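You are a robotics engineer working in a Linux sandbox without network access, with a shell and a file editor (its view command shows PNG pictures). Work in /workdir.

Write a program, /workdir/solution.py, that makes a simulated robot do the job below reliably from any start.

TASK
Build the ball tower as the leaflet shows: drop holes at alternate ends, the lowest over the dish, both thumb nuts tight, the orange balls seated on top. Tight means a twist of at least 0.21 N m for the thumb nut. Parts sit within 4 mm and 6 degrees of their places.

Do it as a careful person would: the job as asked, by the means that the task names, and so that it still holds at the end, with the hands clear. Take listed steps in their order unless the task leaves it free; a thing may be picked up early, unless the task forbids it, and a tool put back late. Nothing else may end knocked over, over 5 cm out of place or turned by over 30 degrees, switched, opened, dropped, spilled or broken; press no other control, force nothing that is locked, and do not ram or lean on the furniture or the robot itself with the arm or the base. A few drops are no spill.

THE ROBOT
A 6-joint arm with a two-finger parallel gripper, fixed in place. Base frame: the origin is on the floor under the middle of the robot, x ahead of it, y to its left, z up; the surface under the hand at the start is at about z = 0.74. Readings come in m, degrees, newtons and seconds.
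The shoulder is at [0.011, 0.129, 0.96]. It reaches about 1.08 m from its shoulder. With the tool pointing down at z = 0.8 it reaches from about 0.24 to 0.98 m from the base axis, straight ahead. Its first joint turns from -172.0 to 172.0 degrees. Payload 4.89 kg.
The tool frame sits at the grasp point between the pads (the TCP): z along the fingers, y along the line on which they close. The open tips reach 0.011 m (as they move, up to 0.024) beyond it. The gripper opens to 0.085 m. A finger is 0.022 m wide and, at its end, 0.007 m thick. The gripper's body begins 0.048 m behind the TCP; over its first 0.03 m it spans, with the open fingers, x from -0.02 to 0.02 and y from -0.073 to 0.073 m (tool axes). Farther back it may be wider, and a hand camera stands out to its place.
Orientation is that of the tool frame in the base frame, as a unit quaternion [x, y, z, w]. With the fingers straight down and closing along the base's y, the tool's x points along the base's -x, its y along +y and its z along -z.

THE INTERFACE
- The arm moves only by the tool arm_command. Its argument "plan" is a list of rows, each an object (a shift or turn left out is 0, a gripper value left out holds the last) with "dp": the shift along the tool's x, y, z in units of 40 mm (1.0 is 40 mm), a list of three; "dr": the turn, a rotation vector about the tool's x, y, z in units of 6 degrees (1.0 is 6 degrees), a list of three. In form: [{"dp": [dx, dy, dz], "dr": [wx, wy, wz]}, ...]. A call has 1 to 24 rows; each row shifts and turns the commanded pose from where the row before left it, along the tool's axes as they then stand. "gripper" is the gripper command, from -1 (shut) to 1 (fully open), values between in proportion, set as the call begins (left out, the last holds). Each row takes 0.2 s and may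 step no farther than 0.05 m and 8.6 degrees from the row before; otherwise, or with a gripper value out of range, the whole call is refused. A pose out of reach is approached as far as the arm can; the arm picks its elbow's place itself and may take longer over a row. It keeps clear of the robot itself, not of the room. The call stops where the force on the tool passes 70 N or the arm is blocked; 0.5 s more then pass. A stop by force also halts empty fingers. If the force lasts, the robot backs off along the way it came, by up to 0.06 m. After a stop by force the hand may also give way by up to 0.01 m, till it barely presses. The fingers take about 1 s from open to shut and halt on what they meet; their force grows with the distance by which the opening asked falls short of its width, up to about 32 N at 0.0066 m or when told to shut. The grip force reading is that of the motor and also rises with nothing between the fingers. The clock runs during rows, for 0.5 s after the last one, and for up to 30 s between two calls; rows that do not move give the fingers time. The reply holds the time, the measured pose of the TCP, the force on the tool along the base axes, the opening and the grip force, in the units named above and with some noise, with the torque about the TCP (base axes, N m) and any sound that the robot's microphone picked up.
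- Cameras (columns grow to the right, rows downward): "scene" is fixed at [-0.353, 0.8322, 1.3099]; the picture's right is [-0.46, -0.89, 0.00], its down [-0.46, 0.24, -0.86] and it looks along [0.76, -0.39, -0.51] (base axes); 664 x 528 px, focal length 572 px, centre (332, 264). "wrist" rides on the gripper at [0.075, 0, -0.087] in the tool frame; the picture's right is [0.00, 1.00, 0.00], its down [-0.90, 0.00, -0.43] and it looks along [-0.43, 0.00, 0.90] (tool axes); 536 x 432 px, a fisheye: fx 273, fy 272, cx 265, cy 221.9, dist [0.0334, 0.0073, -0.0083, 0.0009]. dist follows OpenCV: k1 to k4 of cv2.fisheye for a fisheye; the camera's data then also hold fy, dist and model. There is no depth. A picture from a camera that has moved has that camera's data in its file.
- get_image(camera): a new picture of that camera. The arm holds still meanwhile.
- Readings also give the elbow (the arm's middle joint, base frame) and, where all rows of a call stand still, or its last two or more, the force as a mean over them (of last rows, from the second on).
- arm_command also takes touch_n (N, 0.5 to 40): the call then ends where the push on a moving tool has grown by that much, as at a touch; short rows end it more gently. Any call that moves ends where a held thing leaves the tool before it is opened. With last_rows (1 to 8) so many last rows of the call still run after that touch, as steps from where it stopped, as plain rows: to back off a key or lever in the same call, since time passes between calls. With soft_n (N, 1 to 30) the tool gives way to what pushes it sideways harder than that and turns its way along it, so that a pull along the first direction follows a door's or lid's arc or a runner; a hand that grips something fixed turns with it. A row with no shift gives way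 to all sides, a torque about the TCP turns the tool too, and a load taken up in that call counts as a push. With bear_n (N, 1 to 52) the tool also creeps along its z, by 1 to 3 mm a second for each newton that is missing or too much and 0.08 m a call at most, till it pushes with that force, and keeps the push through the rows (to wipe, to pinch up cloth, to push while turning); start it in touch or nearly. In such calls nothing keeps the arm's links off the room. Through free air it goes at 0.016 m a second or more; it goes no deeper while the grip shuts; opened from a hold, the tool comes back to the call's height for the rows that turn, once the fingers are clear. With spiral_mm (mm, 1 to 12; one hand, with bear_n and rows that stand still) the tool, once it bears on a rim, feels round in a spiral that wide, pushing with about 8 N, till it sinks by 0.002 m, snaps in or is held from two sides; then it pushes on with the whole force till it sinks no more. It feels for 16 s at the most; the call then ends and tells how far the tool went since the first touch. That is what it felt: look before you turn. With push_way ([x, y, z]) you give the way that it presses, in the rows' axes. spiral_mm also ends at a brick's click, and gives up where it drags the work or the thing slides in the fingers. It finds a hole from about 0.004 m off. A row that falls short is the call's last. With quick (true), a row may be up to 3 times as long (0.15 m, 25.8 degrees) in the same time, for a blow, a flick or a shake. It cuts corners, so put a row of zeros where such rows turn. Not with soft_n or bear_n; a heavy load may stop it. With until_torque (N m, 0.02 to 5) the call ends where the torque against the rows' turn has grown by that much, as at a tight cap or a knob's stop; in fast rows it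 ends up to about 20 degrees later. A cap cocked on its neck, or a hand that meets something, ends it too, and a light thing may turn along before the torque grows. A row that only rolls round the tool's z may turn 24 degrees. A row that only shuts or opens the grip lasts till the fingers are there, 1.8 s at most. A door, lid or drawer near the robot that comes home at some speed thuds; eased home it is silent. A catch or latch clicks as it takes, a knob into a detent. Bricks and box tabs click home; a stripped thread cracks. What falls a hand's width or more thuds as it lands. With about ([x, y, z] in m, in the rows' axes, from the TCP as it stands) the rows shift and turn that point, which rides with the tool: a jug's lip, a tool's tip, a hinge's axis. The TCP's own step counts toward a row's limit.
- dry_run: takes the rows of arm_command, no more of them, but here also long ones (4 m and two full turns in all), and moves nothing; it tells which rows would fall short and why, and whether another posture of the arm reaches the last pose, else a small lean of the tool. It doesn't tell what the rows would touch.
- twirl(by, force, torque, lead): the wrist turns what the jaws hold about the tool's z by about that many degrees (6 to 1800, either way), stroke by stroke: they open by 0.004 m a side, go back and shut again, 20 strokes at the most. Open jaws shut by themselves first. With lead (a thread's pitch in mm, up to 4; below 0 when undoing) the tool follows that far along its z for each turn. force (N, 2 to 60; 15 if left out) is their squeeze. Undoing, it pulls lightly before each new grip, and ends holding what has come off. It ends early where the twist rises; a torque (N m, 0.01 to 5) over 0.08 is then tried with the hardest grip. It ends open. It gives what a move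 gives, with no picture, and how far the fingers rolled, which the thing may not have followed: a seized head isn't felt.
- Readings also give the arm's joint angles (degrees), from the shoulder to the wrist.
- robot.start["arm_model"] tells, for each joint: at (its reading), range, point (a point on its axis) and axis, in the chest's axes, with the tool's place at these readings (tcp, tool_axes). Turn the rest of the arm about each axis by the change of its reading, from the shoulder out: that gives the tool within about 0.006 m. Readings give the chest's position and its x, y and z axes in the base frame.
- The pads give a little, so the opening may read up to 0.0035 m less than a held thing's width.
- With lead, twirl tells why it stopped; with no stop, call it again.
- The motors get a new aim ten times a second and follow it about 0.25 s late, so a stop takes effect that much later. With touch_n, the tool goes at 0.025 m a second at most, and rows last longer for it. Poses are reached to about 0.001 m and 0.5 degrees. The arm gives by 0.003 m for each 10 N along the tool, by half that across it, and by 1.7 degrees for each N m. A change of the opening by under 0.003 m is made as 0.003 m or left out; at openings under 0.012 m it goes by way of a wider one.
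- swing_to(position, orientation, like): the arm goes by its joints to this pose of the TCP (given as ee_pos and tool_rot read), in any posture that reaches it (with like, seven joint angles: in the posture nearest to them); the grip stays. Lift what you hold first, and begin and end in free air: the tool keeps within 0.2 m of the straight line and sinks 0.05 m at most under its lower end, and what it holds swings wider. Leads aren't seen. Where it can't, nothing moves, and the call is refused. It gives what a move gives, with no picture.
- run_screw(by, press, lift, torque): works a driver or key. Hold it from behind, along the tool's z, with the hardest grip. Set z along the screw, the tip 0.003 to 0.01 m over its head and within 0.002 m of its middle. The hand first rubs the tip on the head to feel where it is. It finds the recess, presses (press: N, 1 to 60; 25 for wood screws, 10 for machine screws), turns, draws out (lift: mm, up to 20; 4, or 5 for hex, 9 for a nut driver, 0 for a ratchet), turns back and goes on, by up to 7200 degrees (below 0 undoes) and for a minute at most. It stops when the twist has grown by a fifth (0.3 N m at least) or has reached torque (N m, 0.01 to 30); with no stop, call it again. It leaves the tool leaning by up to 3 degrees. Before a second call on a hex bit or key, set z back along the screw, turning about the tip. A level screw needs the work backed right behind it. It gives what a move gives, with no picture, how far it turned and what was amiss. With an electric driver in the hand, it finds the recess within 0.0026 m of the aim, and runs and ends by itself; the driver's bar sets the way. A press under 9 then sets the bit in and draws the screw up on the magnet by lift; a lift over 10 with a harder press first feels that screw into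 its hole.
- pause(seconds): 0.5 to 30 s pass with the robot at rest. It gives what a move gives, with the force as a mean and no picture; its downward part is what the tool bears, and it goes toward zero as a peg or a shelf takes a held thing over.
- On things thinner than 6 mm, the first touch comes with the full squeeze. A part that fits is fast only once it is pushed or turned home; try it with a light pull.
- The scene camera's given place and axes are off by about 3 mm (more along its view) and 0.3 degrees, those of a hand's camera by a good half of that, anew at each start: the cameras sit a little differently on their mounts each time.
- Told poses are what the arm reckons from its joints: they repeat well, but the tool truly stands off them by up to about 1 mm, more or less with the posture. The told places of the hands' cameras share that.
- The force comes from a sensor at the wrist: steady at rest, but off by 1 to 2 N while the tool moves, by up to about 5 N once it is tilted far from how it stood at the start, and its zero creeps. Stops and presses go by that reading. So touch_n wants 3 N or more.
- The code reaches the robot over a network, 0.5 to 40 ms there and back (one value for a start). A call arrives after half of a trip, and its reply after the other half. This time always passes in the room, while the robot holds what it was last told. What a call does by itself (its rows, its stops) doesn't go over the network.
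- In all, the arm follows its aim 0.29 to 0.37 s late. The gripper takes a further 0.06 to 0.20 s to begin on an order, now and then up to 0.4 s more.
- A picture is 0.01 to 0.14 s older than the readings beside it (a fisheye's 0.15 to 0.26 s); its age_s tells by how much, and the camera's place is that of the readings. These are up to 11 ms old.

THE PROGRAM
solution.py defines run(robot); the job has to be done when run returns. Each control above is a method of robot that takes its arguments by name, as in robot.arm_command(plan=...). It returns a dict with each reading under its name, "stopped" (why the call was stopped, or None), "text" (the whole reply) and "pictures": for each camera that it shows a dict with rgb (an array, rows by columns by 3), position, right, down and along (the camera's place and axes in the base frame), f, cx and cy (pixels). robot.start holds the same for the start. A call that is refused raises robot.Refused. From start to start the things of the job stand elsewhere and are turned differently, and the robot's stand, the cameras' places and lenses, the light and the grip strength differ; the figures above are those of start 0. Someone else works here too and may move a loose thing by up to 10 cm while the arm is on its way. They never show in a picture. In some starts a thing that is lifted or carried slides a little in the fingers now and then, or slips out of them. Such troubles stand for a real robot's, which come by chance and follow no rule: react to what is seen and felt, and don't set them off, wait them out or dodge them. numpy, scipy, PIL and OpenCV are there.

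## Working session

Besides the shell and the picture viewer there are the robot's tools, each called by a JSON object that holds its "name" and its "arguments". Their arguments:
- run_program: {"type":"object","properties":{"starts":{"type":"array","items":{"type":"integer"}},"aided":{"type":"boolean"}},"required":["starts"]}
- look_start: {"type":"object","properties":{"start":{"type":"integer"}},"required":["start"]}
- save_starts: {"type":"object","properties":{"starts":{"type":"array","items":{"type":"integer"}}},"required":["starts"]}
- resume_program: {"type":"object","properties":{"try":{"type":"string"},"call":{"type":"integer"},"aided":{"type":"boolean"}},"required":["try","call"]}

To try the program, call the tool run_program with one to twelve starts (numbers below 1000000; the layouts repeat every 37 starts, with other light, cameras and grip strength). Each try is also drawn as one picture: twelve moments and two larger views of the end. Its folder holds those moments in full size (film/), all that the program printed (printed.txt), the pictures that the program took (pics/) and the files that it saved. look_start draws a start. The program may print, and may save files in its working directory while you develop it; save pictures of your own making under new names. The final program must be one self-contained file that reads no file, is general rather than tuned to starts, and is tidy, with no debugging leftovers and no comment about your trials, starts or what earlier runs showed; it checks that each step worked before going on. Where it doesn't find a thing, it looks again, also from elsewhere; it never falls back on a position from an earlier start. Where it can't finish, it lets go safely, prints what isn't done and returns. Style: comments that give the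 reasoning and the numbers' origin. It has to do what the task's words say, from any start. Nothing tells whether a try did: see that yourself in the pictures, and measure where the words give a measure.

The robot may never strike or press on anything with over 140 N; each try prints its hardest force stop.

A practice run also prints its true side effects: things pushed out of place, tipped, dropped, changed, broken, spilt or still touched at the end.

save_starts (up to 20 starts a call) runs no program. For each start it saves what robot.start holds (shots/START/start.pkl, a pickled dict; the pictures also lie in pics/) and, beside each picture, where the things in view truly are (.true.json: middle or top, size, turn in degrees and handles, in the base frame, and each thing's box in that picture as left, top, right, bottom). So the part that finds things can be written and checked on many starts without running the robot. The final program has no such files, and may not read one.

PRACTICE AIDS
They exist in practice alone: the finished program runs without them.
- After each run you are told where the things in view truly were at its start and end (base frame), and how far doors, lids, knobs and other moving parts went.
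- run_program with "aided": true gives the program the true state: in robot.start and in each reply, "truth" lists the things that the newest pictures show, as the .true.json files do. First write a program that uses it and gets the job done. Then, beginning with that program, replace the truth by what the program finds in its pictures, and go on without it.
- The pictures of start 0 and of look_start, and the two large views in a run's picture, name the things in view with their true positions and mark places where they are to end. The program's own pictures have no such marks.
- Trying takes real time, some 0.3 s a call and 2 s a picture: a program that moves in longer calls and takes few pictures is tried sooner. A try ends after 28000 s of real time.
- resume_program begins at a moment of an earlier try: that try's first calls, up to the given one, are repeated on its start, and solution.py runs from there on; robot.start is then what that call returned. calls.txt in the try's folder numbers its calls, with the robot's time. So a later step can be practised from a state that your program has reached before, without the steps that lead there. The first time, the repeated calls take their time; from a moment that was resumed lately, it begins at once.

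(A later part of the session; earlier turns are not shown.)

```bash
cd /workdir && ls && cat final.sh build.sh && wc -l src/*.py
```

```text
__pycache__
bt.py
build.sh
cam.py
final.sh
lg.sh
log.sh
mock.py
mont.py
off.py
pics
plot.py
resume.txt
runs
shots
solution.py
src
src_037
src_038
src_051
src_055
src_056
start0
sub.py
t
tab.py
tab2.py
v
x0.py
#!/bin/bash
# the finished program: the sources without the say() lines
cd /workdir; cat src/[a-z]_*.py | grep -v '^ *say(self' > solution.py; python3 -m py_compile solution.py && python3 -m pyflakes solution.py; grep -n 'say(' solution.py; wc -l solution.py
#!/bin/bash
# usage: build.sh tail.py  -> solution.py = src/*.py + tail
cd /workdir; cat src/[a-y]_*.py > bt.py; cat bt.py "$@" > solution.py; python3 -m py_compile solution.py
   105 src/a_head.py
   264 src/b_arm.py
   524 src/c_vision.py
   286 src/d_find.py
   263 src/e_bench.py
   366 src/f_work.py
   402 src/g_build.py
    12 src/z_run.py
  2222 total
```

```bash
cd /workdir && cat src/a_head.py src/b_arm.py
```

```text
"""Builds the ball tower of the leaflet with one arm and its wrist camera."""
import contextlib
import copy
import itertools

import cv2
import numpy as np
from scipy import ndimage
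from scipy.linalg import block_diag
from scipy.spatial.transform import Rotation

# Lengths are in metres and angles in degrees, in the robot's base frame.
# The kit's sizes were measured in rectified close-ups from the wrist camera.
TABLE = 0.74
# Flat-sided things: length, width and height. The leaflet's are those of its sloping face.
BOXES = {"base": (0.249, 0.079, 0.022), "ramp": (0.240, 0.034, 0.015), "bar": (0.240, 0.036, 0.028),
         "board": (0.190, 0.134, 0.008), "leaflet": (0.420, 0.300, 0.006)}
# Round things: radius and height.
ROUND = {"spacer": (0.009, 0.024), "nut": (0.014, 0.014), "dish": (0.0235, 0.016),
         "funnel": (0.026, 0.028), "ball": (0.0095, 0.019)}
# Half cross-sections: corners (distance from the middle, height), in mm, up the outside and down the inside.
PROFILES = {kind: np.array(corners) / 1000 for kind, corners in {
    "spacer": [(4.4, 0), (9, 0), (9, 24), (4.4, 24)],
    "nut": [(4.4, 0), (7.4, 0), (7.4, 6), (14, 6), (14, 14), (4.4, 14)],
    "dish": [(0, 0), (23.5, 0), (23.5, 16), (21, 16), (21, 2.5), (0, 2.5)],
    "funnel": [(10.4, 0), (13.7, 0), (13.7, 8), (18, 8), (26, 16.5), (26, 28), (23.4, 28), (23.4, 17.5), (10.4, 9)],
    "ball": [(0, 0), (9.5, 9.5), (0, 19)],
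    "ramp": [(17, 0), (17, 15)], "bar": [(9, 0), (18, 20), (18, 28)],
    "base": [(39.5, 0), (39.5, 22)], "board": [(67, 0), (67, 8)]}.items()}
# The tilts at which these cross-sections can come to rest after a fall.
TILTS = {"spacer": (0, 90), "nut": (0, 42, 90, 180), "dish": (0, 90, 180), "funnel": (0, 53, 90, 180), "ball": (0,),
         "ramp": (0, 90, -90, 180), "bar": (0, 66, -66, 90, -90, 180)}
ROD_X, ROD_RADIUS, ROD_TOP = 0.108, 0.004, TABLE + 0.223
PITCH = 1.25                        # of an M8 thread, in mm
THREAD_START = ROD_TOP - 0.011      # a nut slides on till its underside is here
THREAD_END = ROD_TOP - 0.0175       # here the rods grow thicker by a small step
DROP_X = 0.068                      # of the ring on the base, and of a ramp's drop hole
FUNNEL_X, SEATS_X = 0.050, (-0.022, -0.062)
BAR_PLATE, LEAFLET_SLOPE = 0.008, 60.0
# The ramps from the bottom up, as in the leaflet, with their hues.
RAMPS = {"red": 2, "yellow": 46, "green": 130, "blue": 218}

KIT = {"base": 1, "ramp": 4, "bar": 1, "spacer": 8, "nut": 2, "dish": 1, "funnel": 1, "ball": 2}
OPEN = 0.085                        # the fingers' widest opening
TRAVEL = 1.06                       # TCP height at which a held part clears rods and leaflet
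HOVER = 0.06                        # height from which the hand looks at a part before it takes it
# Arcs to take pictures from (radius, azimuths); the second set is for another look.
SWEEPS = [[(0.55, range(-48, 43, 18)), (0.8, range(39, -40, -13))],
          [(0.4, range(-60, 61, 20)), (0.64, range(54, -55, -12)), (0.82, range(-45, 46, 10))]]
# Where else to feel for a rod, toward the camera's side and along the closing line. Its chamfer takes
# up about 1.3 mm, and wriggling 1 mm more. One picture tells least about the first of these two ways.
SEARCH = np.array([(0, 0), (0, 0), (1, 0), (-1, 0), (2, 0), (-2, 0), (0, 1), (0, -1)]) * 0.0016

UP = np.array([0.0, 0.0, 1.0])


class Failed(Exception):
    """The job cannot go on; the text says why."""


class Mishap(Failed):
    """Something went wrong that a fresh look and another go may mend."""


def turn(vector):
    """Rotation matrix of a rotation vector in degrees."""
    return Rotation.from_rotvec(vector, degrees=True).as_matrix()


def turn_between(a, b):
    """Rotation vector, in degrees and in a's axes, that takes frame a to frame b."""
    return Rotation.from_matrix(a.T @ b).as_rotvec(degrees=True)


def heading(angle):
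    a = np.radians(angle)
    return np.stack([np.cos(a), np.sin(a), 0 * a], -1)


def bearing(vector):
    return np.degrees(np.arctan2(vector[1], vector[0]))


def wrap(angle):
    return (angle + 180) % 360 - 180


def unit(vector):
    return vector / np.maximum(np.linalg.norm(vector, axis=-1, keepdims=True), 1e-12)


def hand_frame(azimuth, lean=0.0, side=0.0):
    """Tool axes with the fingers down and the camera's side toward azimuth.

    side tips the closing line out of the level. A positive lean then tips the hand's
    body about that line, toward the camera's side.
    """
    x = heading(azimuth)
    return np.column_stack([x, np.cross(-UP, x), -UP]) @ turn([side, 0, 0]) @ turn([0, -lean, 0])


def way_up(frames):
    """The steepest way up between the pads. Along it, open fingers pass a thing without touching it."""
    closing = frames[..., 1]
    return unit(UP - closing[..., 2:] * closing)


# --------------------------------------------------------------------------------------
# The arm: kinematics, its bulk, and ways through free air
# --------------------------------------------------------------------------------------

class Kinematics:
    """Closed-form model of the six joints, in the posture that the arm starts in."""

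    def __init__(self, start):
        model = start["arm_model"]
        points = np.array(model["point"]) + start["chest position"]
        tcp = np.array(model["tcp"]) + start["chest position"]
        across = np.array(model["axis"][1])
        tool_z = np.array(model["tool_axes"][2])
        self.origin = points[0]
        # Shoulder, elbow and wrist lie in parallel planes, each offset along "across".
        self.offsets = (points[[1, 3, 5]] - self.origin) @ across
        flat = points - np.outer((points - self.origin) @ across, across)
        self.upper = np.linalg.norm(flat[3] - flat[1])
        self.fore = np.linalg.norm(flat[4] - flat[3])
        self.hand = (tcp - points[5]) @ tool_z
        self.link = np.linalg.norm(tcp - self.hand * tool_z - points[5])
        self.limits = np.array(model["range"])[[0, 1, 3, 4, 5, 6]]
        # Keep off the joints' stops, and off the stretched elbow where the arm tracks badly.
        # At 123 degrees of the first joint, the shoulder meets the robot's mast.
        self.limits += [3, -3]
        self.limits[2, 0], self.limits[0, 1] = 8, 121

    def polar(self, point):
        """Distance and bearing of a point from the first joint's axis."""
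        offset = np.asarray(point)[:2] - self.origin[:2]
        return np.hypot(*offset), bearing(offset)

    def at(self, radius, azimuth, height):
        return np.append(self.origin[:2], height) + radius * heading(azimuth)

    def joints(self, points, frames):
        """Joint angles for tool poses (n x 3, n x 3 x 3); rows of NaN where out of reach."""
        points, frames = np.reshape(points, (-1, 3)), np.reshape(frames, (-1, 3, 3))
        x, z = frames[:, :, 0], frames[:, :, 2]
        wrist = points - self.hand * z - self.origin
        with np.errstate(invalid="ignore"):
            yaw = np.arctan2(wrist[:, 1], wrist[:, 0]) - np.arcsin(self.offsets[2] / np.hypot(*wrist.T[:2]))
            radial, across = heading(np.degrees(yaw)), heading(np.degrees(yaw) + 90)
            link = unit(np.cross(z, across))
            end = wrist - self.link * link
            out, up = np.sum(end * radial, 1), end[:, 2]
            elbow = np.arccos((out ** 2 + up ** 2 - self.upper ** 2 - self.fore ** 2) / (2 * self.upper * self.fore))
            shoulder = np.arctan2(out, up) - np.arctan2(self.fore * np.sin(elbow), self.upper + self.fore * np.cos(elbow))
            pitch = shoulder + elbow + np.arctan2(link[:, 2], np.sum(link * radial, 1))
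            roll = np.arctan2(np.sum(np.cross(-link, x) * z, 1), -np.sum(link * x, 1))
            q = np.degrees(np.column_stack([yaw, shoulder, elbow, pitch, np.arccos(np.sum(z * across, 1)), roll]))
            q[~np.all((q >= self.limits[:, 0]) & (q <= self.limits[:, 1]), 1)] = np.nan
        return q

    def chain(self, q):
        """Shoulder, elbow and forearm's end (in the first joint's plane), across, link, TCP, frame."""
        q = np.reshape(q, (-1, 6))
        radial, across = heading(q[:, 0]), heading(q[:, 0] + 90)
        a = np.radians(q)[:, :, None]

        def along(angle):
            return np.sin(angle) * radial + np.cos(angle) * UP

        elbow = self.origin + self.upper * along(a[:, 1])
        end = elbow + self.fore * along(a[:, 1] + a[:, 2])
        link = along(a[:, 1] + a[:, 2] - a[:, 3] + np.pi / 2)
        z = np.cos(a[:, 4]) * across + np.sin(a[:, 4]) * np.cross(across, link)
        x = -np.cos(a[:, 5]) * link - np.sin(a[:, 5]) * np.cross(z, link)
        tcp = end + self.offsets[2] * across + self.link * link + self.hand * z
        return elbow, end, across, link, tcp, np.stack([x, np.cross(z, x), z], -1)

    def pose(self, q):
        return self.chain(q)[-2:]

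    def links(self, q):
        """Centres (n x m x 3) and radii of balls that cover the arm down to the flange."""
        elbow, end, across, link, _, _ = self.chain(q)
        shoulder_off, elbow_off, wrist_off = self.offsets
        balls = [(self.origin + t * (elbow - self.origin) + shoulder_off * across, 0.062) for t in np.linspace(0.5, 1, 6)]
        balls += [(elbow + off * across, 0.066) for off in np.linspace(elbow_off, shoulder_off + 0.03, 4)]
        balls += [(elbow + t * (end - elbow) + elbow_off * across, 0.062) for t in np.linspace(0.1, 1, 10)]
        balls += [(end + off * across, 0.06) for off in (-0.03, 0.04)]
        balls += [(end + off * across, 0.05) for off in (0.085, wrist_off)]
        balls += [(end + wrist_off * across + t * link, 0.05) for t in (-0.025, 0.05, 0.1, 0.12)]
        return np.stack([centre for centre, _ in balls], 1), np.array([radius for _, radius in balls])


def tip_reach(gap):
    """How far the finger tips stand beyond the TCP: they swing on links 57 mm long."""
    return 0.024 - 0.057 + np.sqrt(0.057 ** 2 - (gap / 2 - 0.005) ** 2)


def hand_balls(gap):
    """Balls (x, y, z, radius in the tool frame) that cover the hand at this opening."""
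    tip, half = tip_reach(gap), gap / 2
    finger = [(x, half + 0.0035, tip - 0.004, 0.004) for x in (-0.008, -0.003, 0.003, 0.008)]
    finger += [(x, half + 0.0055, tip - 0.013, 0.006) for x in (-0.006, 0.006)]
    finger += [(x, half + 0.008, tip - 0.025, 0.008) for x in (-0.005, 0.005)]
    finger += [(x, half + 0.014, tip - 0.043, 0.014) for x in (-0.005, 0.005)]
    finger += [(0, half / 2 + 0.035, -0.045, 0.019), (0, 0.052, -0.072, 0.022), (0, 0.02, -0.07, 0.023)]
    body = [(0, 0, z, 0.042) for z in (-0.11, -0.135, -0.16, -0.185, -0.215)] + [(0, 0, -0.242, 0.05)]
    camera = [(0.082, 0, -0.1, 0.028), (0.052, 0, -0.115, 0.018)]
    # Opposite the camera, a box stands out from the body.
    box = [(-0.044, y, z, 0.016) for y in (-0.009, 0.009) for z in (-0.091, -0.105, -0.119)] + [(-0.036, 0, -0.178, 0.011)]
    return np.array(finger + [(x, -y, z, r) for x, y, z, r in finger] + body + camera + box)


class Solid:
    """An obstacle: a box whose outline in its own x-y plane is widened by a radius."""

    def __init__(self, centre, frame, half, radius=0.0):
        self.centre, self.frame = np.asarray(centre, float), frame
        self.half, self.radius = np.asarray(half, float), radius
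        self.top = self.centre[2] + np.abs(frame[2]) @ self.half

    def distance(self, points):
        d = np.abs((points - self.centre) @ self.frame) - self.half
        plan = np.linalg.norm(np.maximum(d[..., :2], 0), axis=-1) + np.minimum(d[..., :2].max(-1), 0) - self.radius
        return np.hypot(np.maximum(plan, 0), np.maximum(d[..., 2], 0)) + np.minimum(np.maximum(plan, d[..., 2]), 0)


# The robot's own mast behind its right shoulder, as dry_run outlines it.
MAST = Solid([-0.097, -0.176, 1.2], np.eye(3), [0, 0, 0.5], 0.03)


def clearance(kin, q, balls, solids):
    """Least distance to the solids, for each row of q, of the hand's balls and of the arm's links."""
    tcp, frames = kin.pose(q)
    hand = tcp[:, None] + np.einsum("nij,mj->nmi", frames, balls[:, :3])
    arm, radii = kin.links(q)
    # Finger tips work right down at the table, so only the bigger balls keep their distance from it.
    hand_gap = np.min(hand[..., 2] - balls[:, 3] - TABLE + 0.05 * (balls[:, 3] < 0.015), 1)
    arm_gap = (arm[..., 2] - radii - TABLE).min(1)
    for solid in [MAST, *solids]:
        near = solid.distance(tcp) < (0.16 if solid.top < TABLE + 0.04 else 0.4)
        hand_gap[near] = np.minimum(hand_gap[near], (solid.distance(hand[near]) - balls[:, 3]).min(1))
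        if solid.top > TABLE + 0.04:
            arm_gap = np.minimum(arm_gap, (solid.distance(arm) - radii).min(1))
    return hand_gap, arm_gap


def joint_line(a, b, step=1.0):
    """Joint angles evenly from a to b; the wrist joints sweep less room per degree."""
    count = int(np.max(np.abs(b - a) * [1, 1, 1, 0.5, 0.5, 0.25]) / step) + 2
    return a + np.linspace(0, 1, count)[:, None] * (b - a)


def straight_line(p0, frame0, p1, frame1, step=0.008, turn_step=3.0):
    """Tool poses evenly along a straight line, both ends included."""
    spin = turn_between(frame0, frame1)
    count = int(max(np.linalg.norm(p1 - p0) / step, np.linalg.norm(spin) / turn_step)) + 2
    t = np.linspace(0, 1, count)[:, None]
    return p0 + t * (p1 - p0), frame0 @ turn(t * spin)


def is_clear(kin, path, balls, solids, ends):
    """Whether a path of joint angles keeps off the solids. It may be a piece of the way between two ends."""
    end_gaps = np.minimum(*clearance(kin, ends, balls, solids))
    away = np.linalg.norm(kin.pose(path)[0][:, None] - kin.pose(ends)[0], axis=2)
    # Moving, the arm lags and strays; near the two ends it is slow and may be as close as there.
    wanted = np.minimum(0.02, np.min(np.minimum(end_gaps, 0.012) - 0.004 + 0.08 * away, 1))
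    return np.all(np.minimum(*clearance(kin, path, balls, solids)) > wanted)


def level_paths(kin, p0, frame0, p1, frame1):
    """Joint angles along a straight line on which the hand turns about the upright, one way round or the other."""
    short = wrap(bearing(frame1[:, 1]) - bearing(frame0[:, 1]))
    rest = turn_between(turn(short * UP) @ frame0, frame1)
    for swing in (short, short - np.copysign(360, short)):
        t = np.linspace(0, 1, int(max(np.linalg.norm(p1 - p0) / 0.008, abs(swing) / 3, np.linalg.norm(rest) / 3)) + 2)[:, None]
        path = kin.joints(p0 + t * (p1 - p0), turn(t * swing * UP) @ frame0 @ turn(t * rest))
        if not np.isnan(path).any() and np.abs(np.diff(path, axis=0)).max() < 12:
            yield path


def route(kin, start, goal, balls, solids):
    """Joint angles to pass through from start to goal, or None. Long ways go over the top of things."""
    ends, frames = kin.pose([start, goal])

    def is_free(a, b):
        return is_clear(kin, joint_line(a, b), balls, solids, np.array([start, goal]))

    if (np.hypot(*(ends[0] - ends[1])[:2]) < 0.05 or ends[:, 2].min() > TRAVEL - 0.06) and is_free(start, goal):
        return [goal]

    def ways_up(q, point, frame):
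        radius, azimuth = kin.polar(point)
        upright = hand_frame(bearing(np.cross(frame[:, 1], -UP)))
        for back, rise, aside in itertools.product((0, 0.05, 0.1, 0.18, 0.3), (0, 0.06), (0, 8, -8, 16, -16)):
            for axes in (frame, upright):
                above = kin.joints(kin.at(radius - back, azimuth + aside, TRAVEL + rise), turn([0, 0, aside]) @ axes)[0]
                if not np.isnan(above[0]) and is_free(q, above):
                    yield above

    for count in (1, 12):
        firsts, lasts = (list(itertools.islice(ways_up(*end), count)) for end in zip((start, goal), ends, frames))
        for first, last in itertools.product(firsts, lasts):
            if is_free(first, last):
                return [first] * int(ends[0, 2] < TRAVEL - 0.06 or not is_free(start, last)) + [last, goal]
            points, axes = kin.pose((first + last) / 2)
            middle = kin.joints(kin.at(0.55, kin.polar(points[0])[1], TRAVEL + 0.08), axes)[0]
            if not np.isnan(middle[0]) and is_free(first, middle) and is_free(middle, last):
                return [first, middle, last, goal]
    return None


class Arm:
    """Moves the tool and keeps the latest readings."""

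    def __init__(self, robot):
        self.robot, self.kin = robot, Kinematics(robot.start)
        self.note(robot.start)

    def note(self, reply):
        self.reply = reply
        self.p = np.array(reply["ee_pos"])
        self.frame = Rotation.from_quat(reply["tool_rot"]).as_matrix()
        self.q = np.array(reply["joint angles"])[[0, 1, 3, 4, 5, 6]]
        self.gap, self.stopped = reply["finger_gap"], reply["stopped"]
        self.force = np.array(reply.get("mean force", reply["contact_force"]))
        self.torque = np.array(reply["torque"])
        return reply

    def follow(self, points, frames, still=0, gap=None, **options):
        """One row to each pose in turn, then rows that stand still. False if a call was stopped or fell short."""
        rows, p, frame = [], self.p, self.frame
        for point, goal in zip(points, frames):
            rows.append({"dp": list(frame.T @ (point - p) / 0.04), "dr": list(turn_between(frame, goal) / 6)})
            p, frame = point, goal
        rows, points = rows + [{"dp": [0, 0, 0]}] * still, [*points, *[p] * still]
        if gap is not None:
            options["gripper"] = float(np.clip(2 * gap / OPEN - 1, -1, 1))
        for chunk in np.array_split(np.arange(len(rows)), (len(rows) + 23) // 24):
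            self.note(self.robot.arm_command(plan=[rows[i] for i in chunk], **options))
            if self.stopped or "out of reach" in self.reply["text"] and np.linalg.norm(self.p - points[chunk[-1]]) > 0.004:
                return False
        return True

    def line(self, point, frame=None, step=0.03, **options):
        frame = self.frame if frame is None else frame
        points, frames = straight_line(self.p, self.frame, np.asarray(point, float), frame, step, 6.0)
        return self.follow(points[1:], frames[1:], **options)

    def through(self, path, step=0.042, **options):
        """Along a path of joint angles, easing in and out."""
        points, frames = self.kin.pose(path)
        # The model and the arm's own reckoning differ a little; fade that out along the way.
        points += np.linspace(1, 0, len(path))[:, None] * (self.p - points[0])
        turns = Rotation.from_matrix(frames[:-1].transpose(0, 2, 1) @ frames[1:]).magnitude()
        # Sinking at 0.055 m a second, a hand that met a rod's top would stay under 140 N.
        sinking = -np.diff(points[:, 2]) * (points[1:, 2] < TRAVEL - 0.02)
        cost = np.maximum.reduce([np.linalg.norm(np.diff(points, axis=0), axis=1) / step, np.degrees(turns) / 7.2,
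                                  np.abs(np.diff(path, axis=0)).max(1) / 9.0, sinking / 0.011])
        done = np.concatenate([[0], np.cumsum(cost + 1e-9)])
        speeds = np.ones(int(done[-1]) + 2)
        speeds[[0, -1]] = 0.5
        marks = np.cumsum(speeds) / speeds.sum() * done[-1]
        at = [np.column_stack([np.interp(marks, done, column) for column in table.T]) for table in (points, path)]
        return self.follow(at[0], self.kin.pose(at[1])[1], **options)

    def wait(self, rows=3, **options):
        return self.follow([], [], still=rows, **options)
```

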